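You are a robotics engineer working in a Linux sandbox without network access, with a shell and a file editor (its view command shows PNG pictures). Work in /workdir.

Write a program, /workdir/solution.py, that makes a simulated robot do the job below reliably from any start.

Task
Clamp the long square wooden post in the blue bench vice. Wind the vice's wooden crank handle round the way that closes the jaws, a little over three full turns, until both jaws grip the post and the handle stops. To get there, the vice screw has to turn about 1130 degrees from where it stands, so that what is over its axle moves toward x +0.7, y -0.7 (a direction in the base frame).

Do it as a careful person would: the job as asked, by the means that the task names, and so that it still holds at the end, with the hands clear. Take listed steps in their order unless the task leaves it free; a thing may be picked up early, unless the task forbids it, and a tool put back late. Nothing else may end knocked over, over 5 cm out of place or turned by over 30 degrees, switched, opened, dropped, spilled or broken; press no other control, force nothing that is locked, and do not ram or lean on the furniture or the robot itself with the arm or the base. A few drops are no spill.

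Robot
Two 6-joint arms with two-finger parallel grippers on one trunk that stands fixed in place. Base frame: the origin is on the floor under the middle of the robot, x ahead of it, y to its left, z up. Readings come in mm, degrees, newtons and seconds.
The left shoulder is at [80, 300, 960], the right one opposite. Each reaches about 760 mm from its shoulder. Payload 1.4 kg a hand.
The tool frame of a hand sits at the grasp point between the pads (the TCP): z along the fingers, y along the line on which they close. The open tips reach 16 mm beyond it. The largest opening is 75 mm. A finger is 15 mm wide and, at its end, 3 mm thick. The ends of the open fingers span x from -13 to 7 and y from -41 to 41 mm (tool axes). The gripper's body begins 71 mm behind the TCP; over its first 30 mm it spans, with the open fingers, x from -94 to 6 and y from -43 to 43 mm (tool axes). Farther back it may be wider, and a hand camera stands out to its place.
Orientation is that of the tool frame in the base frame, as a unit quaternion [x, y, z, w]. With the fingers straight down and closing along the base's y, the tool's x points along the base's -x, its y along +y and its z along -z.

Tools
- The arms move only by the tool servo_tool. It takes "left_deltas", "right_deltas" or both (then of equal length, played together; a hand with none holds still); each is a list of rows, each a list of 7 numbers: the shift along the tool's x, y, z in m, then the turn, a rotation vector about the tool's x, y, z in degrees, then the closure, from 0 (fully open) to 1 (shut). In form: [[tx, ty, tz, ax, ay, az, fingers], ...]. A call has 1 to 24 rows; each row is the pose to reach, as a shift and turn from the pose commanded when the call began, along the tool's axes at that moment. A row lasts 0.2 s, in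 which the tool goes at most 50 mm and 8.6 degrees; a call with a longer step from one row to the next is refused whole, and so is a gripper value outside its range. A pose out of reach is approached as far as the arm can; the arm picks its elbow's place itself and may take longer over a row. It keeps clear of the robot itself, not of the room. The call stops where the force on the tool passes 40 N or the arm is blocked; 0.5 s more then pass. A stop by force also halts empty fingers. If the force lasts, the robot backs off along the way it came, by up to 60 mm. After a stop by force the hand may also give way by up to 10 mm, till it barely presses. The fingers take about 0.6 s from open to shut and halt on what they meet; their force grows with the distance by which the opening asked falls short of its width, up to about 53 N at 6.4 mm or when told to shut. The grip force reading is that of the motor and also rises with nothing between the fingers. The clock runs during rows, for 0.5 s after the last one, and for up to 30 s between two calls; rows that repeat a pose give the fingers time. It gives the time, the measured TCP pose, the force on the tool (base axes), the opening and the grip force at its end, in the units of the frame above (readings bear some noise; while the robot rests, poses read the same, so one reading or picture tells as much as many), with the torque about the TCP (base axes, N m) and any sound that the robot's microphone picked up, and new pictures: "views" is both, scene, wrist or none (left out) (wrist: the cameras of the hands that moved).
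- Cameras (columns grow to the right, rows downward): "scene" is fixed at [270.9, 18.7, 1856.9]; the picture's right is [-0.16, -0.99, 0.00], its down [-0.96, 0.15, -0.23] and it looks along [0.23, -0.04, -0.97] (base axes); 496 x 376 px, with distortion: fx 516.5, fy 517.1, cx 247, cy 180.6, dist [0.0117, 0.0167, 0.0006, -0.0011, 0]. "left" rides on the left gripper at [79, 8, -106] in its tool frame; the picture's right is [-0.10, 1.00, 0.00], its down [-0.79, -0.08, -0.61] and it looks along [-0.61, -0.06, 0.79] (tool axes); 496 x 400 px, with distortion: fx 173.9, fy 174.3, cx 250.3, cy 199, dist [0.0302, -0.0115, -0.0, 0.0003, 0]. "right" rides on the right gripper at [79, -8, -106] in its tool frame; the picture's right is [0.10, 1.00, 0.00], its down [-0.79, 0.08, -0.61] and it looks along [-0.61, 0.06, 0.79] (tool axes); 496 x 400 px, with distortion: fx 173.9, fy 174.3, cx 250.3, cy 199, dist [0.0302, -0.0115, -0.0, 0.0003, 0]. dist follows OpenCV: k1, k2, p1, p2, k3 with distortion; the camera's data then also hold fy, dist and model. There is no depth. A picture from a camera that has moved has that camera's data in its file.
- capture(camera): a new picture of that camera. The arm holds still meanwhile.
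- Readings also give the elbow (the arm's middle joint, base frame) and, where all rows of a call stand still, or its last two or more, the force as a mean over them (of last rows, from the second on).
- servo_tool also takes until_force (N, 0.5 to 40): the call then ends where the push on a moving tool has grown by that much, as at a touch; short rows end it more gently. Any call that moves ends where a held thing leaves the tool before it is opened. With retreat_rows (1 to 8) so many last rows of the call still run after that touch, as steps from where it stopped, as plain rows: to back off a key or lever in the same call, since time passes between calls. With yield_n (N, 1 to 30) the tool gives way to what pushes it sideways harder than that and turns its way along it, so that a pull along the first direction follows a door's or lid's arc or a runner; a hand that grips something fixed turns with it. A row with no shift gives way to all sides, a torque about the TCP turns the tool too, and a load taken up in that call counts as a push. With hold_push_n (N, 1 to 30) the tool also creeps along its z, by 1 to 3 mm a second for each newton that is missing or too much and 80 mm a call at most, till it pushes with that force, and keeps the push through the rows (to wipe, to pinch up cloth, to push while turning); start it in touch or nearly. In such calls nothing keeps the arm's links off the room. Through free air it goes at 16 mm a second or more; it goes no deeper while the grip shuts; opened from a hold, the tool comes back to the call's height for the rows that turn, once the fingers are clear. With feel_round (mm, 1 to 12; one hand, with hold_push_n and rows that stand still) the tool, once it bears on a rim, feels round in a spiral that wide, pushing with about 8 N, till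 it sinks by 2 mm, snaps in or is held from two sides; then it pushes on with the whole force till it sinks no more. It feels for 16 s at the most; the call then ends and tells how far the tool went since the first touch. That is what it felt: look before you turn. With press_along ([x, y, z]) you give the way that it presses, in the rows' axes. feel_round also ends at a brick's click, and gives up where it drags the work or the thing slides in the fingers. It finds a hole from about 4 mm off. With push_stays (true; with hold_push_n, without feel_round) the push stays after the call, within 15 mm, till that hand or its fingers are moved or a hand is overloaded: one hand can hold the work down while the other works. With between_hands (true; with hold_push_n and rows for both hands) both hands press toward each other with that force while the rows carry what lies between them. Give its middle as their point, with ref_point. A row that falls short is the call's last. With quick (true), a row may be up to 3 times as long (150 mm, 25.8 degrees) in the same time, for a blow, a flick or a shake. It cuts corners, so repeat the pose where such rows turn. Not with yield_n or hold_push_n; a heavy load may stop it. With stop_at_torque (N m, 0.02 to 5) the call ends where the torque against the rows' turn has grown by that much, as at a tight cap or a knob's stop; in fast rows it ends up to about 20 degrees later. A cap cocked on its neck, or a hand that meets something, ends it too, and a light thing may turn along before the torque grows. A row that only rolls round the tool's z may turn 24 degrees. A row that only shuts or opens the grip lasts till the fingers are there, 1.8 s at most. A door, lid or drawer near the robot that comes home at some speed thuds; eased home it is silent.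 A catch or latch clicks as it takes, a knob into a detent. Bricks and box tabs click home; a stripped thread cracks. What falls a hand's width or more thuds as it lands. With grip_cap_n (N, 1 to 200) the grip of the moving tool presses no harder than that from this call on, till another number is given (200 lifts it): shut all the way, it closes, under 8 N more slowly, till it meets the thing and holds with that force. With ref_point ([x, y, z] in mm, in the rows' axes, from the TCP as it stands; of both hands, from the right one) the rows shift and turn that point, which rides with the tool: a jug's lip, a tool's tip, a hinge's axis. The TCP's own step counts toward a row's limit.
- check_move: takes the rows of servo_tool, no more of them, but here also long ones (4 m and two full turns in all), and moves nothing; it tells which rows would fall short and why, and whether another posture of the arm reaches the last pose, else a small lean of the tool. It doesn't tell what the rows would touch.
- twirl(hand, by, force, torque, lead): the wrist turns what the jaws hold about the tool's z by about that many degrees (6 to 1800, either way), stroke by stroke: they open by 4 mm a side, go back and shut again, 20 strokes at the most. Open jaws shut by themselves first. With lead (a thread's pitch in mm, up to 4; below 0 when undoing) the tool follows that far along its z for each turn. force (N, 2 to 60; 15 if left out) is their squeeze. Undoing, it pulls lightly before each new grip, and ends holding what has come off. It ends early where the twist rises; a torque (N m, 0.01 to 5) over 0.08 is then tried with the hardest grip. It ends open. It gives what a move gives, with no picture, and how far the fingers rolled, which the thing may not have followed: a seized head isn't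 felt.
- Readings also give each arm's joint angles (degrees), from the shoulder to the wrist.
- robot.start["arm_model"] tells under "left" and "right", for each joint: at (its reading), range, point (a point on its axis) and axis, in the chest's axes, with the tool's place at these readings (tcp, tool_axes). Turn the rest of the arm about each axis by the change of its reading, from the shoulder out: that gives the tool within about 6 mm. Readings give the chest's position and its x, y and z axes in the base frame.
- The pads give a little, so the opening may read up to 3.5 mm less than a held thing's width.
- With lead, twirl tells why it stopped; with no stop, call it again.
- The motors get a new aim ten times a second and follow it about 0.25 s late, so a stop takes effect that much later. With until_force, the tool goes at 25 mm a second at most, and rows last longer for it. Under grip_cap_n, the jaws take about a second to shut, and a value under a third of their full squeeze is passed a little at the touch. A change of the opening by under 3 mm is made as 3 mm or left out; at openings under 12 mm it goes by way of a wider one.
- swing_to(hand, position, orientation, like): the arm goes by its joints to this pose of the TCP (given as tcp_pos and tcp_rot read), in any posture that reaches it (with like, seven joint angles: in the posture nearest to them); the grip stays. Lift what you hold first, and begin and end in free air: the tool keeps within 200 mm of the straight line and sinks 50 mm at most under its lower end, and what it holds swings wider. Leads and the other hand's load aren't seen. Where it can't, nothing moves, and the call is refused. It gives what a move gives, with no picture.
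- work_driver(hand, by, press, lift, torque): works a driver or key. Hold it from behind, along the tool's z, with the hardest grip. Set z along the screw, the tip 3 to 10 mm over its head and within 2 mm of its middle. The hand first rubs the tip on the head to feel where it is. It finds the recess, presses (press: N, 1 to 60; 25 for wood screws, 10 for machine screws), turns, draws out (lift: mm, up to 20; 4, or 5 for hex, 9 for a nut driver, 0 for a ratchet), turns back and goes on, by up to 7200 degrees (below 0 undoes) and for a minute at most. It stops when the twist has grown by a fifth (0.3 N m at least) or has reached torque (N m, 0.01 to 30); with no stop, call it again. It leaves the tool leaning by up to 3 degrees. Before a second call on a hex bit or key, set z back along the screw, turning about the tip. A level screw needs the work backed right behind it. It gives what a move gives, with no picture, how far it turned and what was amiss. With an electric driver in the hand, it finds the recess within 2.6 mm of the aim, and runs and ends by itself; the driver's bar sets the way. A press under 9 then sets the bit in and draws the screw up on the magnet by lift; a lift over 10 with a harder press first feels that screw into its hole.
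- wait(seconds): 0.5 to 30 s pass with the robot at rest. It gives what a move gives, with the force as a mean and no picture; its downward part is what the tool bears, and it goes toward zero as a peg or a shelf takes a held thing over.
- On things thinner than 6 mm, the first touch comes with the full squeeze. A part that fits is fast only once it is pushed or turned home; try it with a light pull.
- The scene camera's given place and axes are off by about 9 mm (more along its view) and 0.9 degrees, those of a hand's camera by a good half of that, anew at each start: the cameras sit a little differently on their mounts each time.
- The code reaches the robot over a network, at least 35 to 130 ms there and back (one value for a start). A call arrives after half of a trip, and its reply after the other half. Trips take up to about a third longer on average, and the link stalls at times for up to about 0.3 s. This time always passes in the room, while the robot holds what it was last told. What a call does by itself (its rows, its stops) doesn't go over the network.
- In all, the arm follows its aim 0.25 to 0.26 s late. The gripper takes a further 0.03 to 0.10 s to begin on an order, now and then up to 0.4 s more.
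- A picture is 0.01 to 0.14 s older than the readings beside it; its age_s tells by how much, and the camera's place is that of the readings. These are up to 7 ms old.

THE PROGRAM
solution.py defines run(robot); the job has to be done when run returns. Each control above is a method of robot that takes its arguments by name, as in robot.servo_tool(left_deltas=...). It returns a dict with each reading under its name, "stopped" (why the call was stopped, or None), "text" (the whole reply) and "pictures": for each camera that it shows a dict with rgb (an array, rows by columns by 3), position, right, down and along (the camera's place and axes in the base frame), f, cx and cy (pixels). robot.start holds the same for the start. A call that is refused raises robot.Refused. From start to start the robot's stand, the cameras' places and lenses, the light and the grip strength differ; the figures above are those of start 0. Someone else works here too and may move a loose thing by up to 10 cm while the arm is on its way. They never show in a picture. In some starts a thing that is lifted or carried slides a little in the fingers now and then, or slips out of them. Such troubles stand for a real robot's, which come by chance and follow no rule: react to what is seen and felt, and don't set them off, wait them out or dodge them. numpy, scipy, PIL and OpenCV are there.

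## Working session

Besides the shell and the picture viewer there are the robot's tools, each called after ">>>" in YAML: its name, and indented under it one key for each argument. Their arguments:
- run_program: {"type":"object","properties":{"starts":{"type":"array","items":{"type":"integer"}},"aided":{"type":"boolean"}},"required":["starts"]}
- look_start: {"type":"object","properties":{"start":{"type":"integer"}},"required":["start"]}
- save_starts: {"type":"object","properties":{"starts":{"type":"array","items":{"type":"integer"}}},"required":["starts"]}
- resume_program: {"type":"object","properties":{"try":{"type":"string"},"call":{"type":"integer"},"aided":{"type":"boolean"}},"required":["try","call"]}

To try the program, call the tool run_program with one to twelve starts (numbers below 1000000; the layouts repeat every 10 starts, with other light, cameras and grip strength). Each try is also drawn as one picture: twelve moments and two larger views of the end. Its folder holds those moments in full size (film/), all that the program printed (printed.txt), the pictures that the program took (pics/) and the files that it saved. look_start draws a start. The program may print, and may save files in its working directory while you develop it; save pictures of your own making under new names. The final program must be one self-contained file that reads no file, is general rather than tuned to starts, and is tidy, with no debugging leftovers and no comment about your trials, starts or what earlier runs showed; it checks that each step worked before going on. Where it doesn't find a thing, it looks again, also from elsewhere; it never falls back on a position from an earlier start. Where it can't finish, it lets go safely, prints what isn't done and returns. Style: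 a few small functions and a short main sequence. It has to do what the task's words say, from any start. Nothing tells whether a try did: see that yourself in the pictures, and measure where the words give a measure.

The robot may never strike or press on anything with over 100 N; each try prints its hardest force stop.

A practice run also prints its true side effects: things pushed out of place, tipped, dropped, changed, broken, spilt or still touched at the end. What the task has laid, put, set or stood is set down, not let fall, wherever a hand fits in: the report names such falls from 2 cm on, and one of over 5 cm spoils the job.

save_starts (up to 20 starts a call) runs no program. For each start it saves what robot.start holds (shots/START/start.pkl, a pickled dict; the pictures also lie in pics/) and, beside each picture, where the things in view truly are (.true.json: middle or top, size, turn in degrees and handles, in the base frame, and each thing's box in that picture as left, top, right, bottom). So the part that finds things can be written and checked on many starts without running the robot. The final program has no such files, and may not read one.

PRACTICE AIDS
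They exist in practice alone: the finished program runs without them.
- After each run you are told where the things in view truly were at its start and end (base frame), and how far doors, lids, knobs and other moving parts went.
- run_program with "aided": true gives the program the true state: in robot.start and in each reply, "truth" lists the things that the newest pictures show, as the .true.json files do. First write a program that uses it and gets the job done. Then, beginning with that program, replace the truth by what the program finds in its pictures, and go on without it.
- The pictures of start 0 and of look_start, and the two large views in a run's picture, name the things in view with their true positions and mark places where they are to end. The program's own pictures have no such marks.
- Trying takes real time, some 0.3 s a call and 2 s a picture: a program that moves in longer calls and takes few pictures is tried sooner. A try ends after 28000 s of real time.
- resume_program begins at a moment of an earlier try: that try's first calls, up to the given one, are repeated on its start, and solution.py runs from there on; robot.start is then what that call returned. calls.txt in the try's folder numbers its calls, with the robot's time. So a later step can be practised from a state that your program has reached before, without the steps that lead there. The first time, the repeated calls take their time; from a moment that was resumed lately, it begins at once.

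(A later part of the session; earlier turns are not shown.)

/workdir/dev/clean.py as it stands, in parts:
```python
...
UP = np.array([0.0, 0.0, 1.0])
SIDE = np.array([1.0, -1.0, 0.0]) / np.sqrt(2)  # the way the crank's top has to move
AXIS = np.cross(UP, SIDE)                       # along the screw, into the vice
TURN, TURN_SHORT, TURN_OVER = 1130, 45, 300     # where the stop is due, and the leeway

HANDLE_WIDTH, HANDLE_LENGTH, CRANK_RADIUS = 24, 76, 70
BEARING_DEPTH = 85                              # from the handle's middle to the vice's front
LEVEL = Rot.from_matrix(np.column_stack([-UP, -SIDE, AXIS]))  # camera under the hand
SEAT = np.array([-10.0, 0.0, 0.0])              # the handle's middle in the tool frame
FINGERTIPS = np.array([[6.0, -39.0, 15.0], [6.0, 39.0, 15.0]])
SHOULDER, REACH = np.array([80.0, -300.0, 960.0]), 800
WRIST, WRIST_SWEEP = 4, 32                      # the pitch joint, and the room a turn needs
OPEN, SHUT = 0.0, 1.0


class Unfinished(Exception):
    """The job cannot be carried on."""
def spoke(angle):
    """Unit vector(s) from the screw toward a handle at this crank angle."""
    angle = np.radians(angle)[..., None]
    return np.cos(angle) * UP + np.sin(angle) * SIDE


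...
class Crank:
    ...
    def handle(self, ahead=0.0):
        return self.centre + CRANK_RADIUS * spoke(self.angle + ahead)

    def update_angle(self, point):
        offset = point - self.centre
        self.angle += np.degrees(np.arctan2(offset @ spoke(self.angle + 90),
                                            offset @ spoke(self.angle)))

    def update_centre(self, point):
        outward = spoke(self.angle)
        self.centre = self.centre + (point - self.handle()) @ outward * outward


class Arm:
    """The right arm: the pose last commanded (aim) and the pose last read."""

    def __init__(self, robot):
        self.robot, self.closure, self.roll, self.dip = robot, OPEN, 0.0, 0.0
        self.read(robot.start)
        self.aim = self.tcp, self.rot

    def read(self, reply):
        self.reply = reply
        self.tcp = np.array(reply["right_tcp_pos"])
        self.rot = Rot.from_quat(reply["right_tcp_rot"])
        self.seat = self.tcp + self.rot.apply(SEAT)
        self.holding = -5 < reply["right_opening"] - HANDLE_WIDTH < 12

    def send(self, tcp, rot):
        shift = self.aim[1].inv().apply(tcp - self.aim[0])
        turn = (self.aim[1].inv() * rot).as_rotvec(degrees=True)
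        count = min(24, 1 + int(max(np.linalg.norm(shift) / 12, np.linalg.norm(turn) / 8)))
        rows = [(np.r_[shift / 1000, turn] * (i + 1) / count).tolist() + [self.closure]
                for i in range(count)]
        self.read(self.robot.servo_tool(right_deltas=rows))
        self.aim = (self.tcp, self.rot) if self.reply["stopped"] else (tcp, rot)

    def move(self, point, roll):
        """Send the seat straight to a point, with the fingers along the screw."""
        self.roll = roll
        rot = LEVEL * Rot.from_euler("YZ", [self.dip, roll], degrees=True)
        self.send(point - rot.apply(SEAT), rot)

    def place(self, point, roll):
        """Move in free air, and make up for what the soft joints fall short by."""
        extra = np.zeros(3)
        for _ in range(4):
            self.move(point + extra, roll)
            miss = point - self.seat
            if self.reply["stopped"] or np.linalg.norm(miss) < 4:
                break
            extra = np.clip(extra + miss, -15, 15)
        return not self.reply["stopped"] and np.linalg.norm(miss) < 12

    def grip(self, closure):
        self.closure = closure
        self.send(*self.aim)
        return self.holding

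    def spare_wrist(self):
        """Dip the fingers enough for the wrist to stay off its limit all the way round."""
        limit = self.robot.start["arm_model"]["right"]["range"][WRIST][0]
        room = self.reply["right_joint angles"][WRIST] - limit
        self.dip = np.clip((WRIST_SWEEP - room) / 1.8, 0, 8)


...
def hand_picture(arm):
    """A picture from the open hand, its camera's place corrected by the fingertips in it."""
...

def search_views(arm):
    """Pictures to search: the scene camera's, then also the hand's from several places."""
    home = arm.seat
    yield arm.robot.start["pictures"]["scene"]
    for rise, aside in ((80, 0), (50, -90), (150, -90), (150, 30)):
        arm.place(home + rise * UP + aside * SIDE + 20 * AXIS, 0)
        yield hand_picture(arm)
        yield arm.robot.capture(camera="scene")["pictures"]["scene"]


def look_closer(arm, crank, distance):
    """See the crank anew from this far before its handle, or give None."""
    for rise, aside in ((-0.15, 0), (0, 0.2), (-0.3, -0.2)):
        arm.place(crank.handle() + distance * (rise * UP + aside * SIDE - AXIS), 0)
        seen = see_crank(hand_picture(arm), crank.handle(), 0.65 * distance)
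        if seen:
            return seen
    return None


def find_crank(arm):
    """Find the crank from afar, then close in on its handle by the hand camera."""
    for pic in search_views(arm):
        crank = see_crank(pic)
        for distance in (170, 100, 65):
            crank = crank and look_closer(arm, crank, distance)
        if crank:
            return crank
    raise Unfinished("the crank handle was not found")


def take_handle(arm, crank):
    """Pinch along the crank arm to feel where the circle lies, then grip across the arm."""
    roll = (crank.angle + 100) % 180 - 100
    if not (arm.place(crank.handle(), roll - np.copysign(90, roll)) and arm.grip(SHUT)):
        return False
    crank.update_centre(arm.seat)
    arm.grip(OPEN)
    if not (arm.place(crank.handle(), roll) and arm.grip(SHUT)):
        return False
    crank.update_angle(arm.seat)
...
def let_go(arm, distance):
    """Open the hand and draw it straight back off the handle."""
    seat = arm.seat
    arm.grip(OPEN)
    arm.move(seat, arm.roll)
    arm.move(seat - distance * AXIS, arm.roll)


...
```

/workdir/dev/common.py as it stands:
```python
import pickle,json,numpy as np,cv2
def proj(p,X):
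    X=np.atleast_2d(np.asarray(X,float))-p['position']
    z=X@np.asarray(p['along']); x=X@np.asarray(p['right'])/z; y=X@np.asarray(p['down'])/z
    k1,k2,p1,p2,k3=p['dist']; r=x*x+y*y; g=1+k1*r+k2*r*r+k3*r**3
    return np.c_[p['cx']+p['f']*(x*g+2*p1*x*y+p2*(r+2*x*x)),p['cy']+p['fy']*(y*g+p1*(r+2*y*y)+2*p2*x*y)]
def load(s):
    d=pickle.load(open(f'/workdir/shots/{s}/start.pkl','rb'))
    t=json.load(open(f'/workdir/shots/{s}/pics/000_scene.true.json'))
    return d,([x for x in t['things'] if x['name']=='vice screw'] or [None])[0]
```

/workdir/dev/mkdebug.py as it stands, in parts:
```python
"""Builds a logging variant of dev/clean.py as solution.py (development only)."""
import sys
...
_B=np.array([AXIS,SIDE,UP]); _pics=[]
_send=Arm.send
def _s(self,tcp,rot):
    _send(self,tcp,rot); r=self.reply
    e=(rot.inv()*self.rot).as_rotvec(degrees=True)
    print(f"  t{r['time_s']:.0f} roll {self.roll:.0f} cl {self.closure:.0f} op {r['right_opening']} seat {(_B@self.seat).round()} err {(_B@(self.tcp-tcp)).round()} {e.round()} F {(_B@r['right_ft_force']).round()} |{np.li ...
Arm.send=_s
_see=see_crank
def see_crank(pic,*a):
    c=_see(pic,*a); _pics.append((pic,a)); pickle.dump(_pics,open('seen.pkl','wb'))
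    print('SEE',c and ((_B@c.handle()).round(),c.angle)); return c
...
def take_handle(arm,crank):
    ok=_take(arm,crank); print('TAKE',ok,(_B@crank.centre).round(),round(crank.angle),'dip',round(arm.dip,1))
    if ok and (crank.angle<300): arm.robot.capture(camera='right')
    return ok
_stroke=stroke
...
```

View /tmp/m0.png

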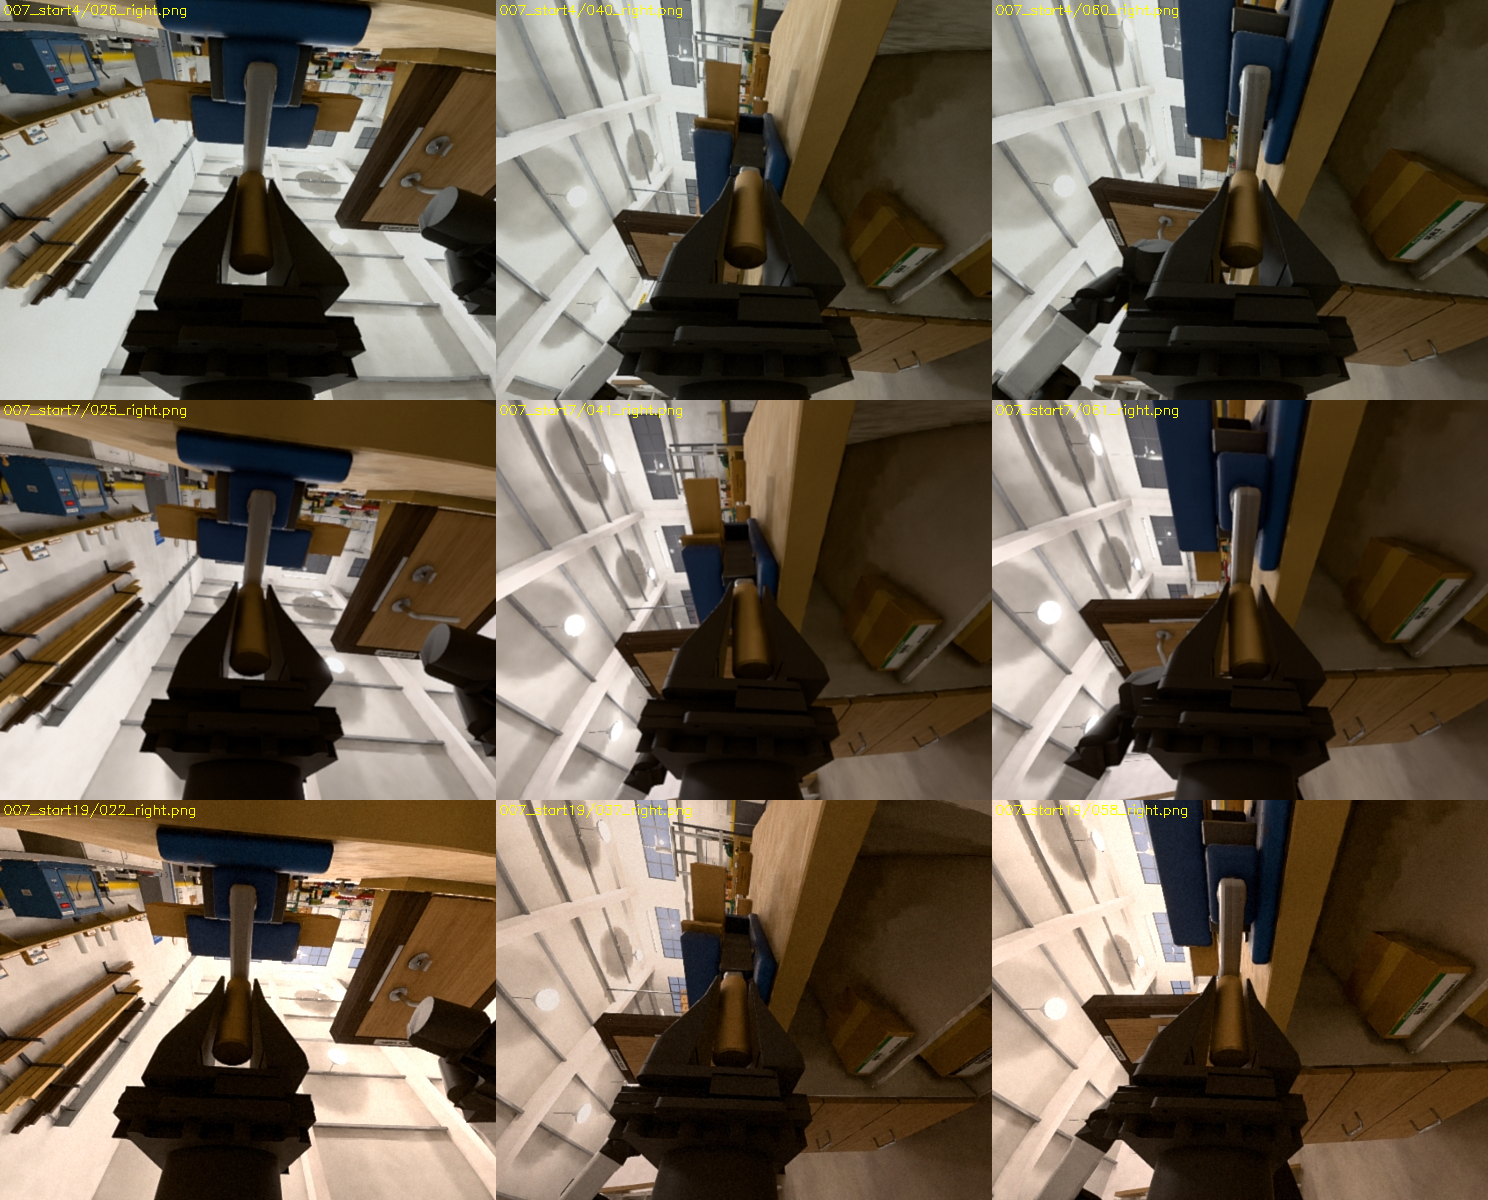

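View /workdir/runs/007_start7/film.png

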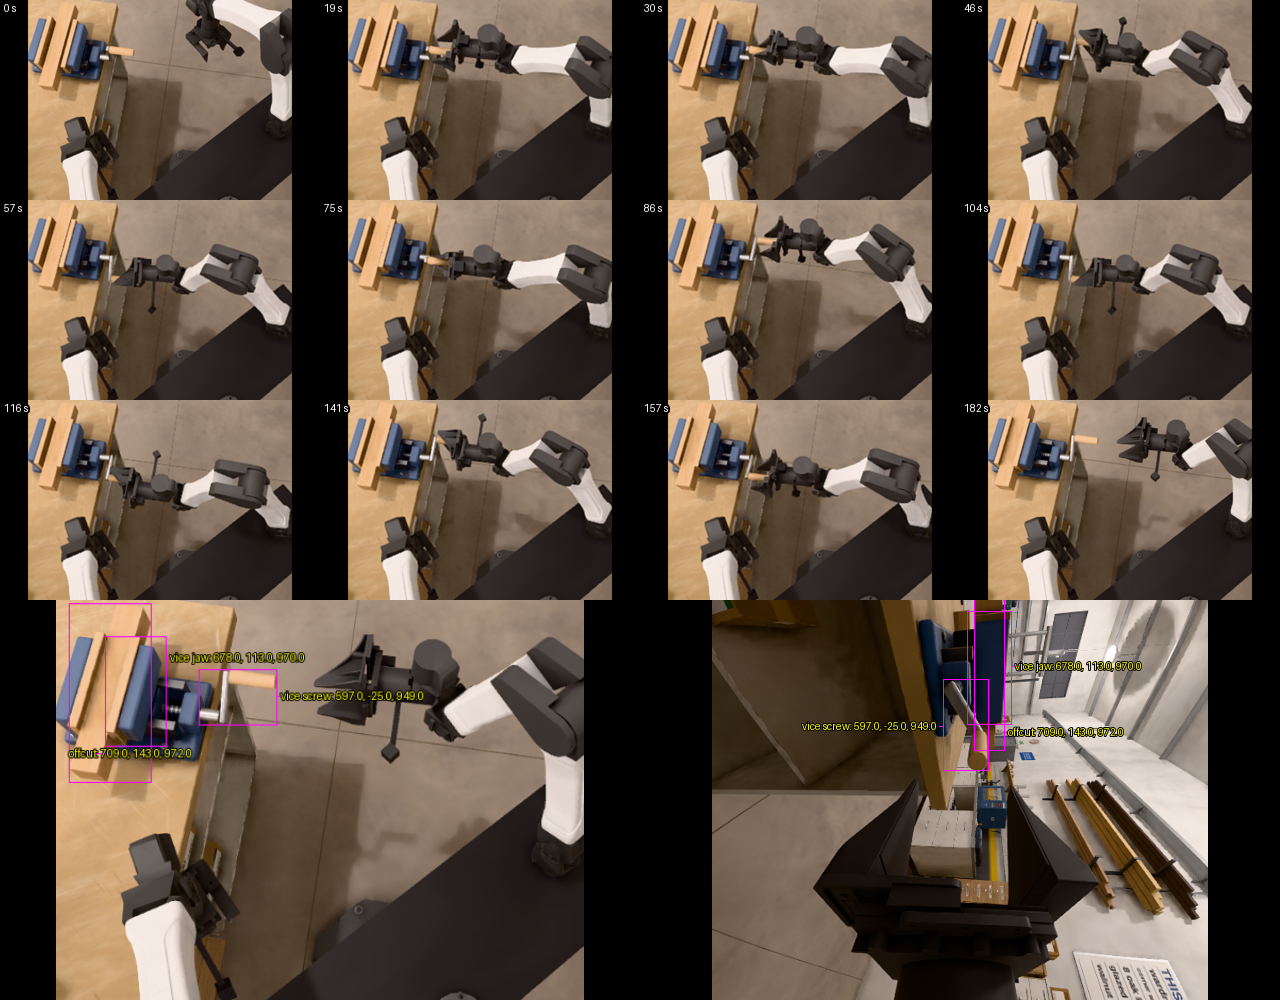

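```bash
cd /workdir; cat > /tmp/probe.py <<'E'

def _run(robot):
    arm=Arm(robot); crank=find_crank(arm)
    print('OUT OF REACH')
    h=crank.handle()
    arm.move(h-150*AXIS,0); arm.move(h-190*AXIS-130*UP,0); print(arm.reply['text'].splitlines()[-5:]); arm.move(h-150*AXIS,0); arm.place(h-65*AXIS,0)
    arm.move(h,0); take_handle(arm,crank)
    print('FORCE STOP')
    arm.move(crank.handle()+130*UP,0); print([l for l in arm.reply['text'].splitlines() if not l.startswith(('left','right_','chest'))])
    arm.grip(OPEN); arm.grip(OPEN); let_go(arm,70); arm.place(h-70*AXIS,0)
    arm.move(h-90*AXIS,0); arm.move(h-70*AXIS,0)
    arm.read(robot.swing_to(hand='right',position=arm.aim[0].tolist(),orientation=arm.aim[1].as_quat().tolist(),like=arm.reply['right_joint angles'])); arm.grip(OPEN)
    print('ANGLES')
    for k in range(7):
        arm.place(crank.handle()-70*AXIS,arm.roll); arm.move(crank.handle(),arm.roll)
        take_handle(arm,crank)
        for i in range(2):
            arm.move(crank.handle(27),min(100,arm.roll+24)); crank.update_angle(arm.seat)
        let_go(arm,80)
        print('AT',round(crank.angle),(_B@crank.handle()).round())
        for d in (100,70):
            arm.place(crank.handle()-d*AXIS-0.15*d*UP,0); see_crank(hand_picture(arm),crank.handle(),0.65*d)
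    print('end')
E
python3 dev/mkdebug.py /tmp/probe.py
```

```text
(no output)
```

>>> run_program:
  starts: [1]
  aided: true

```text
start 1: the program ran to its end; ended at 212 s after 159 calls; force stops 3, the hardest at 49 N; side effects: none; picture: runs/008_start1/film.png
truly, at the start (base frame, mm): vice screw middle [569.0, 4.0, 971.0], turned to 0.0 degrees (shut 0.0, open 3060.0); vice jaw middle [660.0, 95.0, 970.0], slid to 0.0 (shut 0.0, open 68.0); offcut middle [701.0, 135.0, 972.0], turned 135.0 degrees; lock bench first top drawer middle [284.0, 652.0, 718.0], slid to 0.0 (shut 0.0, open 368.0)
truly, at the end (base frame, mm): vice screw middle [545.0, 28.0, 894.0], turned to 227.6 degrees (shut 0.0, open 3060.0); vice jaw middle [664.0, 98.0, 970.0], slid to 5.1 (shut 0.0, open 68.0); offcut middle [701.0, 135.0, 972.0], turned 135.0 degrees; sample door thumb turn middle [450.0, 591.0, 1070.0], turned to 0.0 degrees (shut 0.0, open 90.0); lock bench first top drawer middle [284.0, 652.0, 718.0], slid to 0.0 (shut 0.0, open 368.0)
truly, parts that move: vice screw turns from 0 (shut) to 3060 (open) degrees: 0 at the start, 0 to 227.6 on the way, 227.6 at the end; vice jaw slides from 0 (shut) to 68 (open) mm: 0 at the start, 0 to 5.1 on the way, 5.1 at the end; lock bench first top drawer slides from 0 (shut) to 368 (open) mm: 0 at the start, 0 to 0 on the way, 0 at the end; sample door thumb turn turns from 0 (shut) to 90 (open) degrees: 0 at the start, 0 to 0 on the way, 0 at the end
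end
```

```bash
cd /workdir; f=runs/008_start1/log.txt; sed -n '/OUT OF REACH/,/ANGLES/p' $f | sed 's/\.0 / /g; s/  */ /g; s/\. / /g' | cut -c1-600; sed -n '/ANGLES/,$p' $f | grep -v "^  t" | sed 's/  */ /g' | tr '\n' ';'; echo; sed -n '/ANGLES/,$p' $f | grep "^  t" | sed -n '40,75p' | sed 's/\.0 / /g; s/  */ /g; s/\. / /g'
```

```text
OUT OF REACH
 t16 roll 0 cl 0 op 75 seat [ 233 398 1006.] err [ 2 -0 -0.] [0 0 0.] F [ 5 3 -2.] |7| j5 -60.3 
 t18 roll 0 cl 0 op 75 seat [208 398 931.] err [17 0 54.] [-0 0 0.] F [ 1 1 -4.] |5| j5 -87.5 
['right_elbow: [170.1, -278.9, 1206.9]', 'right hand out of reach, approached as far as the arm can: row 8 (row 8: joint 4 at its end (1 is at the shoulder); short by 10 mm and 0 degrees)', "right joints allow a turn about the tool's z of: [40.0, -10.0]", 'chest position: [0.1, -0.0, 960.0]', 'chest axes: [[1.0, 0.0, 0.0], [0.0, 1.0, 0.0], [0.0, 0.0, 1.0]]']
 t21 roll 0 cl 0 op 75 seat [ 246 400 1053.] err [15 1 47.] [0 1 1.] F [ 0 1 -4.] |4| j5 -44.2 
 t23 roll 0 cl 0 op 75 seat [ 330 399 1061.] err [14 1 55.] [-0 -0 0.] F [-6 -1 -1.] |6| j5 -43.4 
 t24 roll 0 cl 0 op 75 seat [ 320 397 1041.] err [18 -1 50.] [-0 1 1.] F [ 0 -1 0.] |1| j5 -46.2 
 t25 roll 0 cl 0 op 75 seat [ 317 399 1038.] err [19 -0 47.] [-0 1 1.] F [5 2 0.] |6| j5 -46.4 
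 t26 roll 0 cl 0 op 75 seat [ 317 399 1038.] err [20 0 47.] [0 1 1.] F [ 5 2 -0.] |5| j5 -46.4 
 t28 roll 0 cl 0 op 75 seat [ 395 399 1062.] err [14 1 56.] [-0 -0 0.] F [-6 -2 -1.] |6| j5 -39.5 
 t31 roll -84 cl 0 op 75 seat [ 399 388 1066.] err [ 18 -10 59.] [-0 -2 1.] F [-2 -3 2.] |4| j5 -45.3 
 t32 roll -84 cl 0 op 75 seat [ 386 397 1055.] err [19 -8 64.] [ 1 -2 0.] F [ 3 -1 2.] |4| j5 -50.6 
 t33 roll -84 cl 0 op 75 seat [ 384 398 1050.] err [19 -6 59.] [ 0 -2 1.] F [1 0 2.] |2| j5 -50.7 
 t34 roll -84 cl 0 op 75 seat [ 382 398 1046.] err [19 -4 54.] [-0 -1 1.] F [-1 -1 0.] |2| j5 -50.7 
TAKE False [381 391 937.] 6 dip 0.0
FORCE STOP
 t37 roll 0 cl 0 op 75 seat [ 396 396 1190.] err [15 -2 54.] [-0 -0 -0.] F [-8 -3 -6.] |11| j5 -11.2 
['time_s: 36.7', "right joints allow a turn about the tool's z of: [110.0, -110.0]"]
 t38 roll 0 cl 0 op 75 seat [ 396 396 1191.] err [15 -2 54.] [-0 -0 -0.] F [-4 -2 -3.] |6| j5 -11 
 t38 roll 0 cl 0 op 75 seat [ 396 396 1191.] err [15 -2 55.] [-0 -0 -0.] F [-5 -3 -3.] |6| j5 -11 
 t39 roll 0 cl 0 op 75 seat [ 396 397 1191.] err [15 -2 55.] [-0 -0 -0.] F [-5 -2 -3.] |6| j5 -11 
 t41 roll 0 cl 0 op 75 seat [ 411 398 1248.] err [15 2 58.] [-0 -0 -1.] F [-6 -2 -4.] |7| j5 4.1 
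 t42 roll 0 cl 0 op 75 seat [ 347 398 1238.] err [21 1 47.] [-0 1 -0.] F [6 2 4.] |8| j5 0.3 
 t46 roll 0 cl 0 op 75 seat [ 329 398 1064.] err [18 -1 58.] [-0 0 -1.] F [ 0 -2 3.] |3| j5 -42.4 
 t47 roll 0 cl 0 op 75 seat [ 312 399 1038.] err [19 0 47.] [-0 1 0.] F [ 5 1 -1.] |5| j5 -46.6 
 t48 roll 0 cl 0 op 75 seat [ 311 399 1039.] err [18 1 48.] [-0 1 0.] F [ 5 3 -3.] |7| j5 -46.8 
 t49 roll 0 cl 0 op 75 seat [ 311 398 1039.] err [18 1 48.] [-0 1 -0.] F [4 1 0.] |4| j5 -46.9 
 t50 roll 0 cl 0 op 75 seat [ 308 398 1050.] err [17 -0 44.] [-0 1 -0.] F [ 0 -1 -3.] |3| j5 -44.3 
 t51 roll 0 cl 0 op 75 seat [ 326 399 1062.] err [15 1 56.] [-0 -0 -1.] F [-4 -1 -1.] |4| j5 -43.7 
 t53 roll 0 cl 0 op 75 seat [ 312 399 1010.] err [1 0 4.] [-0 -0 -1.] F [ 1 -0 3.] |3| j5 -56.9 
ANGLES
ANGLES;TAKE False [381. 391. 937.] 6 dip 0.0;AT 38 [381. 434. 992.];SEE (array([374., 451., 976.]), 58);SEE (array([374., 451., 976.]), 60);TAKE False [381. 391. 937.] 38 dip 0.0;AT 69 [381. 457. 961.];SEE None;SEE None;TAKE False [381. 391. 937.] 69 dip 0.0;AT 98 [381. 460. 927.];SEE None;SEE (array([380., 453., 891.]), 132);TAKE False [381. 391. 937.] 98 dip 0.0;AT 124 [381. 449. 898.];SEE None;SEE None;TAKE False [381. 391. 937.] 124 dip 0.0;AT 142 [381. 434. 881.];SEE None;SEE None;TAKE False [381. 391. 937.] 142 dip 0.0;AT 176 [381. 395. 867.];SEE (array([378., 402., 864.]), -180);SEE (array([382., 402., 872.]), -180);TAKE True [381. 391. 935.] 175 dip 0.0;AT 224 [381. 343. 884.];SEE None;SEE None;end;
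 t110 roll 0 cl 0 op 75 seat [281 461 912.] err [ 1 -1 -4.] [-0 0 1.] F [ 4 2 -6.] |8| j5 -78 
 t113 roll 0 cl 0 op 75 seat [309 458 920.] err [-2 -2 4.] [-0 -0 -0.] F [-3 -1 1.] |4| j5 -75.2 
 t114 roll 0 cl 0 op 75 seat [312 461 916.] err [-1 -1 4.] [-0 -0 0.] F [-4 -2 3.] |5| j5 -75.1 
 t116 roll 0 cl 0 op 75 seat [311 460 924.] err [ 0 0 -3.] [-0 0 0.] F [ 3 2 -3.] |5| j5 -72.8 
 t118 roll 0 cl 0 op 75 seat [379 461 933.] err [-2 1 6.] [-0 -0 0.] F [-4 -2 2.] |5| j5 -63.7 
 t119 roll 8 cl 0 op 75 seat [380 459 930.] err [-1 -1 4.] [-0 -0 -1.] F [-4 -2 1.] |5| j5 -63.6 
 t120 roll 8 cl 0 op 75 seat [381 461 927.] err [-1 -1 4.] [-0 -0 -0.] F [-5 -3 2.] |6| j5 -63.6 
 t121 roll 8 cl 1 op 0 seat [382 461 926.] err [-1 -1 3.] [-0 -0 -0.] F [-4 -1 1.] |4| j5 -63.6 
 t123 roll 32 cl 1 op 0 seat [381 453 913.] err [ 1 5 16.] [-0 -2 -2.] F [-5 -2 4.] |7| j5 -69.8 
 t124 roll 56 cl 1 op 0 seat [381 445 900.] err [ 1 8 16.] [-1 -2 -2.] F [-3 0 5.] |6| j5 -73.1 
 t125 roll 56 cl 0 op 75 seat [380 441 894.] err [-0 3 9.] [-1 -1 -1.] F [-1 0 3.] |3| j5 -72.6 
 t126 roll 56 cl 0 op 75 seat [379 442 890.] err [ -2 -3 -10.] [1 1 0.] F [ 2 -0 -4.] |4| j5 -69.3 
 t128 roll 56 cl 0 op 75 seat [303 445 892.] err [ 1 -0 -8.] [1 1 0.] F [ 2 2 -2.] |4| j5 -80 
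 t130 roll 0 cl 0 op 75 seat [281 450 880.] err [-0 1 -2.] [0 0 1.] F [ 1 2 -3.] |4| j5 -85.9 
 t134 roll 0 cl 0 op 75 seat [310 449 893.] err [-1 -0 6.] [-0 -1 0.] F [-2 -1 0.] |2| j5 -81.9 
 t134 roll 0 cl 0 op 75 seat [311 449 884.] err [-1 -1 3.] [-0 -0 0.] F [-2 -1 3.] |4| j5 -81.9 
 t137 roll 0 cl 0 op 75 seat [311 449 894.] err [ 0 0 -4.] [-0 -0 0.] F [ 2 2 -3.] |4| j5 -80 
 t139 roll 0 cl 0 op 75 seat [380 450 903.] err [-1 1 6.] [ 0 -1 0.] F [-1 0 1.] |2| j5 -69.8 
 t140 roll 34 cl 0 op 75 seat [381 447 903.] err [ 0 -2 6.] [-0 -0 -1.] F [-4 -2 2.] |5| j5 -68.6 
 t141 roll 34 cl 0 op 75 seat [380 449 896.] err [-1 -2 4.] [-0 0 -0.] F [-3 -2 3.] |5| j5 -68.6 
 t142 roll 34 cl 1 op 0 seat [380 449 895.] err [-0 -2 3.] [-0 0 -0.] F [-3 -2 2.] |4| j5 -69 
 t144 roll 58 cl 1 op 0 seat [381 441 892.] err [ 1 16 16.] [-1 -3 -2.] F [-2 4 1.] |4| j5 -75.3 
 t145 roll 82 cl 1 op 0 seat [380 434 882.] err [-1 18 10.] [-1 -3 -1.] F [-2 2 3.] |5| j5 -77 
 t146 roll 82 cl 0 op 75 seat [382 418 877.] err [1 2 5.] [-1 -0 -0.] F [-1 1 1.] |1| j5 -77.3 
 t147 roll 82 cl 0 op 75 seat [378 431 872.] err [ -2 -3 -10.] [1 0 0.] F [-1 -0 -3.] |3| j5 -74.4 
 t149 roll 82 cl 0 op 75 seat [300 432 873.] err [ 0 -2 -9.] [1 0 1.] F [ 3 2 -5.] |7| j5 -86.4 
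 t152 roll 0 cl 0 op 75 seat [284 437 865.] err [ 2 1 -2.] [0 1 8.] F [ 1 0 -3.] |3| j5 -87.6 
 t153 roll 0 cl 0 op 75 seat [281 434 866.] err [ 2 1 -1.] [0 1 8.] F [ 0 1 -3.] |3| j5 -87.6 
 t155 roll 0 cl 0 op 75 seat [313 437 881.] err [ 2 2 10.] [-0 -0 7.] F [-3 -2 3.] |5| j5 -82.9 
 t156 roll 0 cl 0 op 75 seat [312 434 869.] err [3 1 9.] [0 0 8.] F [0 1 3.] |3| j5 -84.4 
 t158 roll 0 cl 0 op 75 seat [312 436 881.] err [ 1 1 -1.] [0 1 8.] F [ 2 1 -4.] |4| j5 -81.1 
 t160 roll 0 cl 0 op 75 seat [319 432 880.] err [-63 -3 -1.] [-4 2 9.] F [-1 1 -1.] |2| j5 -78.6 stopped in row 4 (right hand): the force on the tool passed its limit at 44 N (the readings are from after the stop); the commanded pose is now the measured one
 t161 roll 52 cl 0 op 75 seat [319 425 863.] err [-63 -7 -21.] [ -3 7 -18.] F [ 3 1 -5.] |6| j5 -76.1 stopped in row 5 (right hand): the force on the tool passed its limit at 42 N (the readings are from after the stop); the commanded pose is now the measured one
 t163 roll 76 cl 0 op 75 seat [381 415 874.] err [ 0 11 6.] [-0 -2 -1.] F [-4 -2 3.] |5| j5 -77.5 
 t164 roll 100 cl 0 op 75 seat [384 395 876.] err [ 3 11 9.] [-1 -2 -1.] F [-0 1 2.] |3| j5 -80 
 t165 roll 100 cl 0 op 75 seat [384 395 876.] err [ 3 11 9.] [-1 -2 -1.] F [1 1 2.] |2| j5 -80 
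```

```bash
cd /workdir; python3 - <<'E'
s=open('dev/clean.py').read()
def rep(a,b):
    global s
    assert s.count(a)==1,a
    s=s.replace(a,b)
rep("CRANK_RADIUS = 24, 76, 70","CRANK_RADIUS = 24, 75, 70")
rep("SEAT = np.array([-10.0, 0.0, 0.0])  ","SEAT = np.array([-10.0, 0.0, 2.0])  ")
rep("WRIST, WRIST_SWEEP = 4, 32 ","WRIST, WRIST_SWEEP = 4, 35 ")
a=s.index("class Arm:"); b=s.index("    def spare_wrist")
s=s[:a]+'''class Arm:
    """The right arm: the pose last commanded (aim) and what was last read."""

    def __init__(self, robot):
        self.robot, self.closure, self.roll, self.dip = robot, OPEN, 0.0, 0.0
        self.read(robot.start)
        self.aim = self.tcp, self.rot

    def read(self, reply):
        self.tcp = np.array(reply["right_tcp_pos"])
        self.rot = Rot.from_quat(reply["right_tcp_rot"])
        self.seat = self.tcp + self.rot.apply(SEAT)
        self.force = np.linalg.norm(reply["right_ft_force"])
        self.wrist = reply["right_joint angles"][WRIST]
        self.opening = reply["right_opening"]
        self.holding = -5 < self.opening - HANDLE_WIDTH < 12

    def send(self, tcp, rot, **options):
        """Command a straight move of the tool; False if it was cut short."""
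        shift = self.aim[1].inv().apply(tcp - self.aim[0])
        turn = (self.aim[1].inv() * rot).as_rotvec(degrees=True)
        count = min(24, 1 + int(max(np.linalg.norm(shift) / 12, np.linalg.norm(turn) / 8)))
        rows = [(np.r_[shift / 1000, turn] * (i + 1) / count).tolist() + [self.closure]
                for i in range(count)]
        reply = self.robot.servo_tool(right_deltas=rows, **options)
        self.read(reply)
        cut_short = reply["stopped"] or "out of reach" in reply["text"]
        self.aim = (self.tcp, self.rot) if cut_short else (tcp, rot)
        return not cut_short

    def move(self, point, roll, **options):
        """Send the seat to a point, with the fingers along the screw."""
        self.roll = roll
        rot = LEVEL * Rot.from_euler("YZ", [self.dip, roll], degrees=True)
        return self.send(point - rot.apply(SEAT), rot, **options)

    def place(self, point, roll):
        """Move in free air, and make up for what the soft joints fall short by."""
        extra = np.zeros(3)
        for _ in range(4):
            if not self.move(point + extra, roll):
                return False
            miss = point - self.seat
            if np.linalg.norm(miss) < 4:
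                break
            extra = np.clip(extra + miss, -20, 20)
        return np.linalg.norm(miss) < 12

    def grip(self):
        """Shut the fingers; True if the handle is between them."""
        self.closure = SHUT
        self.send(*self.aim)
        return self.holding

    def release(self):
        """Open the fingers; True if they are well clear of the handle."""
        self.closure = OPEN
        self.send(*self.aim)
        return self.opening > 2 * HANDLE_WIDTH

'''+s[b:]
rep('''        room = self.reply["right_joint angles"][WRIST] - limit
        self.dip = np.clip((WRIST_SWEEP - room) / 1.8, 0, 8)
''','''        lacking = WRIST_SWEEP - (self.wrist - limit)
        self.dip = np.clip(self.dip + lacking / WRIST_PER_DIP, 0, 8)
''')
rep('''WRIST, WRIST_SWEEP = 4, 35                      # the pitch joint, and the room a turn needs
''','''WRIST, WRIST_SWEEP = 4, 35                      # the pitch joint, and the room a turn needs
WRIST_PER_DIP = 1.8                             # room won by a degree's dip of the fingers
''')
rep('''    def update_angle(self, point):
''','''    def grip_roll(self):
        """The wrist roll, within its range, at which the fingers close across the crank arm."""
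        return (self.angle + ROLL_RANGE) % 180 - ROLL_RANGE

    def update_angle(self, point):
''')
rep("OPEN, SHUT = 0.0, 1.0\n","ROLL_RANGE = 100\nOPEN, SHUT = 0.0, 1.0\n")
s=s[:s.index("def search_views")]+'''def search_views(arm):
    """Pictures to search: the scene camera's, then also the hand's from several places."""
    home = arm.seat
    yield arm.robot.start["pictures"]["scene"]
    for ahead, aside, rise in ((20, 0, 80), (70, -60, 60), (70, 20, 140), (70, -80, 140)):
        arm.place(home + ahead * AXIS + aside * SIDE + rise * UP, 0)
        yield hand_picture(arm)
        yield arm.robot.capture(camera="scene")["pictures"]["scene"]


def look_closer(arm, crank, distance):
    """See the crank anew from this far before its handle, or give None."""
    for aside, rise in ((0, -0.1), (0.2, 0.05), (-0.2, -0.3)):
        arm.place(crank.handle() + distance * (aside * SIDE + rise * UP - AXIS), 0)
        seen = see_crank(hand_picture(arm), crank.handle(), 0.65 * distance)
        if seen:
            return seen
    return None


def enter(arm, crank):
    """Slide the open fingers gently over the handle from its end."""
    return (arm.place(crank.handle() - 75 * AXIS, crank.grip_roll())
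            and arm.move(crank.handle(), crank.grip_roll(), until_force=20))


def take_handle(arm, crank):
    """Pinch along the crank arm to feel where the circle lies, then grip across the arm."""
    roll = crank.grip_roll()
    if not (arm.place(crank.handle(), roll - np.copysign(90, roll)) and arm.grip()):
        return False
    crank.update_centre(arm.seat)
    if not (arm.release() and arm.place(crank.handle(), roll) and arm.grip()):
        return False
    crank.update_angle(arm.seat)
    return True


def let_go(arm):
    """Open the hand and draw it straight back off the handle."""
    seat = arm.seat
    if not (arm.release() or arm.release()):
        raise Unfinished("the hand does not open")
    arm.move(seat, arm.roll)
    arm.move(seat - 85 * AXIS, arm.roll)


def find_and_take(arm):
    """Find the crank from afar, close in on it by the hand camera and grip its handle."""
    for pic in search_views(arm):
        crank = see_crank(pic)
        for distance in (160, 100, 70):
            crank = crank and look_closer(arm, crank, distance)
        if crank:
            if enter(arm, crank):
                arm.spare_wrist()
                if take_handle(arm, crank):
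                    return crank
            let_go(arm)
    raise Unfinished("the crank handle was not found")


def retake(arm, crank):
    """Back off, look where the handle has got to and grip it again."""
    let_go(arm)
    seen = look_closer(arm, crank, 85)
    if seen:
        crank.update_angle(seen.handle())
    return enter(arm, crank) and take_handle(arm, crank)


def stroke(arm, crank):
    """Carry the handle on as far as the wrist rolls: "turned", "stopped" or "lost".

    The command leads the handle by a bounded step, so the soft arm limits the force.
    A handle that stays behind is pushed a little harder before it counts as stopped.
    """
    upright = 180 * round((crank.angle - arm.roll) / 180)
    push = 0
    while crank.angle - upright < ROLL_RANGE - 15:
        before = crank.angle
        ahead = min(30, upright + ROLL_RANGE - before)
        goal = crank.handle(ahead) + push * spoke(before + 90)
        moved = arm.move(goal, before + ahead - upright)
        crank.update_angle(arm.seat)
        if not (moved and arm.holding):
            return "lost"
        if crank.angle - before < 2:
            push += 10
            if push > 20 or arm.force > 25:
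                return "stopped"
    return "turned"


def wind(arm, crank):
    """Wind until the handle stops where the jaws meet the post; gives the angle turned."""
    holding, setbacks = True, 0
    while True:
        outcome = stroke(arm, crank) if holding else "missed"
        turned = crank.angle - crank.first_angle
        if outcome == "stopped" and turned > TURN - TURN_SHORT:
            return turned
        if turned > TURN + TURN_OVER:
            raise Unfinished(f"the jaws met nothing in {turned:.0f} degrees")
        if outcome == "turned":
            holding = arm.release() and take_handle(arm, crank)
        elif setbacks < RETRIES:
            setbacks += 1
            holding = retake(arm, crank)
        else:
            raise Unfinished(f"the handle was {outcome} after {turned:.0f} degrees")


def run(robot):
    arm = Arm(robot)
    try:
        crank = find_and_take(arm)
        try:
            turned = wind(arm, crank)
        finally:
            let_go(arm)
            arm.move(arm.seat - 70 * AXIS + 60 * UP, arm.roll)
        print(f"The post is clamped: the handle stopped after {turned:.0f} degrees.")
    except (Unfinished, robot.Refused) as reason:
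        print(f"Clamping the post is not finished: {reason}.")
'''
rep("# where the stop is due, and the leeway\n","# where the stop is due, and the leeway\nRETRIES = 8\n")
open('dev/clean.py','w').write(s)
m=open('dev/mkdebug.py').read()
m=m.replace('''def _s(self,tcp,rot):
    _send(self,tcp,rot); r=self.reply''','''_read=Arm.read
def _r(self,reply): _read(self,reply); self.reply=reply
Arm.read=_r
def _s(self,tcp,rot,**k):
    ok=_send(self,tcp,rot,**k); r=self.reply''').replace('''{r['stopped'] or ''}")
''','''{r['stopped'] or ('' if ok else 'REACH')}")
    return ok
''').replace("    if ok and (crank.angle<300): arm.robot.capture(camera='right')\n","")
open('dev/mkdebug.py','w').write(m)
E
python3 dev/mkdebug.py; python3 - <<'E'
import sys; sys.path.insert(0,'/workdir/dev')
from common import *
from clean import *
P=[]
for s in range(60):
    d,t=load(s); p=d['pictures']['right']; R=Rot.from_quat(d['right_tcp_rot'])
    P.append([p['f'],p['cx'],p['cy'],*p['rgb'].shape[:2],*R.inv().apply(p['position']-d['right_tcp_pos']),*R.inv().apply(p['along']),*d['right_tcp_pos'],d['right_joint angles'][6]])
np.set_printoptions(suppress=True); print(np.min(P,0).round(2),np.max(P,0).round(2),sep='\n')
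E
```

```text
[ 173.9   250.3   199.    400.    496.     78.17   -8.68 -106.03   -0.61
    0.06    0.79  394.   -303.1   882.1    -0.3 ]
[ 173.9   250.3   199.    400.    496.     80.2    -6.97 -104.17   -0.61
    0.06    0.79  399.7  -296.8   885.8    -0.1 ]
```

>>> run_program:
  starts: [20,21,22,23,25,29,38,48]

```text
start 20: the program ran to its end; ended at 184 s after 114 calls; force stops 0; side effects: none; picture: runs/009_start20/film.png
truly, at the start (base frame, mm): vice screw middle [640.0, 4.0, 971.0], turned to 0.0 degrees (shut 0.0, open 3060.0); lock bench first top drawer middle [355.0, 652.0, 718.0], slid to 0.0 (shut 0.0, open 368.0)
truly, at the end (base frame, mm): vice screw middle [668.0, -25.0, 948.0], turned to 1139.9 degrees (shut 0.0, open 3060.0); vice jaw middle [749.0, 113.0, 970.0], slid to 25.3 (shut 0.0, open 68.0); offcut middle [780.0, 143.0, 972.0], turned 135.0 degrees; lock bench first top drawer middle [355.0, 652.0, 718.0], slid to 0.0 (shut 0.0, open 368.0)
truly, parts that move: vice screw turns from 0 (shut) to 3060 (open) degrees: 0 at the start, 0 to 1140 on the way, 1139.9 at the end; lock bench first top drawer slides from 0 (shut) to 368 (open) mm: 0 at the start, 0 to 0 on the way, 0 at the end; vice jaw slides from 0 (shut) to 68 (open) mm: 0 at the start, 0 to 25.3 on the way, 25.3 at the end; sample door thumb turn turns from 0 (shut) to 90 (open) degrees: 0 at the start, 0 to 0 on the way, 0 at the end
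The post is clamped: the handle stopped after 1144 degrees.

start 21: the program ran to its end; ended at 169 s after 112 calls; force stops 0; side effects: none; picture: runs/009_start21/film.png
truly, at the start (base frame, mm): vice screw middle [569.0, 4.0, 971.0], turned to 0.0 degrees (shut 0.0, open 3060.0); vice jaw middle [660.0, 95.0, 970.0], slid to 0.0 (shut 0.0, open 68.0); offcut middle [701.0, 135.0, 972.0], turned 135.0 degrees; lock bench first top drawer middle [284.0, 652.0, 718.0], slid to 0.0 (shut 0.0, open 368.0)
truly, at the end (base frame, mm): vice screw middle [598.0, -25.0, 948.0], turned to 1140.7 degrees (shut 0.0, open 3060.0); vice jaw middle [678.0, 113.0, 970.0], slid to 25.3 (shut 0.0, open 68.0); offcut middle [709.0, 143.0, 972.0], turned 135.0 degrees; lock bench first top drawer middle [284.0, 652.0, 718.0], slid to 0.0 (shut 0.0, open 368.0)
truly, parts that move: vice screw turns from 0 (shut) to 3060 (open) degrees: 0 at the start, 0 to 1140.9 on the way, 1140.7 at the end; vice jaw slides from 0 (shut) to 68 (open) mm: 0 at the start, 0 to 25.3 on the way, 25.3 at the end; lock bench first top drawer slides from 0 (shut) to 368 (open) mm: 0 at the start, 0 to 0 on the way, 0 at the end; sample door thumb turn turns from 0 (shut) to 90 (open) degrees: 0 at the start, 0 to 0 on the way, 0 at the end
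The post is clamped: the handle stopped after 1135 degrees.

start 22: the program ran to its end; ended at 171 s after 116 calls; force stops 0; side effects: none; picture: runs/009_start22/film.png
truly, at the start (base frame, mm): vice screw middle [605.0, -32.0, 971.0], turned to 0.0 degrees (shut 0.0, open 3060.0); lock bench first top drawer middle [319.0, 616.0, 718.0], slid to 0.0 (shut 0.0, open 368.0); vice jaw middle [696.0, 59.0, 970.0], slid to 0.0 (shut 0.0, open 68.0)
truly, at the end (base frame, mm): vice screw middle [633.0, -60.0, 948.0], turned to 1140.0 degrees (shut 0.0, open 3060.0); vice jaw middle [714.0, 77.0, 970.0], slid to 25.3 (shut 0.0, open 68.0); offcut middle [744.0, 108.0, 972.0], turned 135.0 degrees; lock bench first top drawer middle [319.0, 616.0, 718.0], slid to 0.0 (shut 0.0, open 368.0)
truly, parts that move: vice screw turns from 0 (shut) to 3060 (open) degrees: 0 at the start, 0 to 1140.1 on the way, 1140 at the end; lock bench first top drawer slides from 0 (shut) to 368 (open) mm: 0 at the start, 0 to 0 on the way, 0 at the end; vice jaw slides from 0 (shut) to 68 (open) mm: 0 at the start, 0 to 25.3 on the way, 25.3 at the end; sample door thumb turn turns from 0 (shut) to 90 (open) degrees: 0 at the start, 0 to 0 on the way, 0 at the end
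The post is clamped: the handle stopped after 1142 degrees.

start 23: the program ran to its end; ended at 174 s after 118 calls; force stops 0; side effects: none; picture: runs/009_start23/film.png
truly, at the start (base frame, mm): vice screw middle [640.0, 4.0, 971.0], turned to 0.0 degrees (shut 0.0, open 3060.0); lock bench first top drawer middle [355.0, 652.0, 718.0], slid to 0.0 (shut 0.0, open 368.0)
truly, at the end (base frame, mm): vice screw middle [668.0, -25.0, 948.0], turned to 1139.6 degrees (shut 0.0, open 3060.0); vice jaw middle [749.0, 113.0, 970.0], slid to 25.3 (shut 0.0, open 68.0); offcut middle [780.0, 143.0, 972.0], turned 135.0 degrees; lock bench first top drawer middle [355.0, 652.0, 718.0], slid to 0.0 (shut 0.0, open 368.0)
truly, parts that move: vice screw turns from 0 (shut) to 3060 (open) degrees: 0 at the start, 0 to 1139.6 on the way, 1139.6 at the end; lock bench first top drawer slides from 0 (shut) to 368 (open) mm: 0 at the start, 0 to 0 on the way, 0 at the end; vice jaw slides from 0 (shut) to 68 (open) mm: 0 at the start, 0 to 25.3 on the way, 25.3 at the end; sample door thumb turn turns from 0 (shut) to 90 (open) degrees: 0 at the start, 0 to 0 on the way, 0 at the end
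The post is clamped: the handle stopped after 1144 degrees.

start 25: the program ran to its end; ended at 176 s after 115 calls; force stops 0; side effects: none; picture: runs/009_start25/film.png
truly, at the start (base frame, mm): vice screw middle [605.0, -32.0, 971.0], turned to 0.0 degrees (shut 0.0, open 3060.0); sample door thumb turn middle [485.0, 556.0, 1070.0], turned to 0.0 degrees (shut 0.0, open 90.0); lock bench first top drawer middle [319.0, 616.0, 718.0], slid to 0.0 (shut 0.0, open 368.0); vice jaw middle [696.0, 59.0, 970.0], slid to 0.0 (shut 0.0, open 68.0)
truly, at the end (base frame, mm): vice screw middle [633.0, -60.0, 948.0], turned to 1140.5 degrees (shut 0.0, open 3060.0); vice jaw middle [714.0, 77.0, 970.0], slid to 25.3 (shut 0.0, open 68.0); offcut middle [744.0, 108.0, 972.0], turned 135.0 degrees; sample door thumb turn middle [485.0, 556.0, 1070.0], turned to 0.0 degrees (shut 0.0, open 90.0); lock bench first top drawer middle [319.0, 616.0, 718.0], slid to 0.0 (shut 0.0, open 368.0)
truly, parts that move: vice screw turns from 0 (shut) to 3060 (open) degrees: 0 at the start, 0 to 1140.5 on the way, 1140.5 at the end; sample door thumb turn turns from 0 (shut) to 90 (open) degrees: 0 at the start, 0 to 0 on the way, 0 at the end; lock bench first top drawer slides from 0 (shut) to 368 (open) mm: 0 at the start, 0 to 0 on the way, 0 at the end; vice jaw slides from 0 (shut) to 68 (open) mm: 0 at the start, 0 to 25.3 on the way, 25.3 at the end
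The post is clamped: the handle stopped after 1145 degrees.

start 29: the program ran to its end; ended at 181 s after 124 calls; force stops 0; side effects: none; picture: runs/009_start29/film.png
truly, at the start (base frame, mm): vice screw middle [569.0, 4.0, 971.0], turned to 0.0 degrees (shut 0.0, open 3060.0); vice jaw middle [660.0, 95.0, 970.0], slid to 0.0 (shut 0.0, open 68.0); offcut middle [701.0, 135.0, 972.0], turned 135.0 degrees; lock bench first top drawer middle [284.0, 652.0, 718.0], slid to 0.0 (shut 0.0, open 368.0)
truly, at the end (base frame, mm): vice screw middle [598.0, -25.0, 948.0], turned to 1140.6 degrees (shut 0.0, open 3060.0); vice jaw middle [678.0, 113.0, 970.0], slid to 25.3 (shut 0.0, open 68.0); offcut middle [709.0, 143.0, 972.0], turned 135.0 degrees; lock bench first top drawer middle [284.0, 652.0, 718.0], slid to 0.0 (shut 0.0, open 368.0)
truly, parts that move: vice screw turns from 0 (shut) to 3060 (open) degrees: 0 at the start, 0 to 1140.6 on the way, 1140.6 at the end; vice jaw slides from 0 (shut) to 68 (open) mm: 0 at the start, 0 to 25.3 on the way, 25.3 at the end; lock bench first top drawer slides from 0 (shut) to 368 (open) mm: 0 at the start, 0 to 0 on the way, 0 at the end; sample door thumb turn turns from 0 (shut) to 90 (open) degrees: 0 at the start, 0 to 0 on the way, 0 at the end
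The post is clamped: the handle stopped after 1150 degrees.

start 38: the program ran to its end; ended at 169 s after 111 calls; force stops 0; side effects: none; picture: runs/009_start38/film.png
truly, at the start (base frame, mm): vice screw middle [605.0, -32.0, 971.0], turned to 0.0 degrees (shut 0.0, open 3060.0); lock bench first top drawer middle [319.0, 616.0, 718.0], slid to 0.0 (shut 0.0, open 368.0); vice jaw middle [696.0, 59.0, 970.0], slid to 0.0 (shut 0.0, open 68.0)
truly, at the end (base frame, mm): vice screw middle [633.0, -60.0, 948.0], turned to 1140.8 degrees (shut 0.0, open 3060.0); vice jaw middle [714.0, 77.0, 970.0], slid to 25.3 (shut 0.0, open 68.0); offcut middle [744.0, 108.0, 972.0], turned 135.0 degrees; lock bench first top drawer middle [319.0, 616.0, 718.0], slid to 0.0 (shut 0.0, open 368.0)
truly, parts that move: vice screw turns from 0 (shut) to 3060 (open) degrees: 0 at the start, 0 to 1140.8 on the way, 1140.8 at the end; lock bench first top drawer slides from 0 (shut) to 368 (open) mm: 0 at the start, 0 to 0 on the way, 0 at the end; vice jaw slides from 0 (shut) to 68 (open) mm: 0 at the start, 0 to 25.3 on the way, 25.3 at the end; sample door thumb turn turns from 0 (shut) to 90 (open) degrees: 0 at the start, 0 to 0 on the way, 0 at the end
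The post is clamped: the handle stopped after 1144 degrees.

start 48: the program ran to its end; ended at 178 s after 114 calls; force stops 0; side effects: none; picture: runs/009_start48/film.png
truly, at the start (base frame, mm): vice screw middle [605.0, -32.0, 971.0], turned to 0.0 degrees (shut 0.0, open 3060.0); lock bench first top drawer middle [319.0, 616.0, 718.0], slid to 0.0 (shut 0.0, open 368.0); vice jaw middle [696.0, 59.0, 970.0], slid to 0.0 (shut 0.0, open 68.0)
truly, at the end (base frame, mm): vice screw middle [633.0, -60.0, 948.0], turned to 1140.6 degrees (shut 0.0, open 3060.0); vice jaw middle [714.0, 77.0, 970.0], slid to 25.3 (shut 0.0, open 68.0); offcut middle [744.0, 108.0, 972.0], turned 135.0 degrees; lock bench first top drawer middle [319.0, 616.0, 718.0], slid to 0.0 (shut 0.0, open 368.0)
truly, parts that move: vice screw turns from 0 (shut) to 3060 (open) degrees: 0 at the start, 0 to 1140.7 on the way, 1140.6 at the end; lock bench first top drawer slides from 0 (shut) to 368 (open) mm: 0 at the start, 0 to 0 on the way, 0 at the end; vice jaw slides from 0 (shut) to 68 (open) mm: 0 at the start, 0 to 25.3 on the way, 25.3 at the end; sample door thumb turn turns from 0 (shut) to 90 (open) degrees: 0 at the start, 0 to 0 on the way, 0 at the end
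The post is clamped: the handle stopped after 1142 degrees.
```

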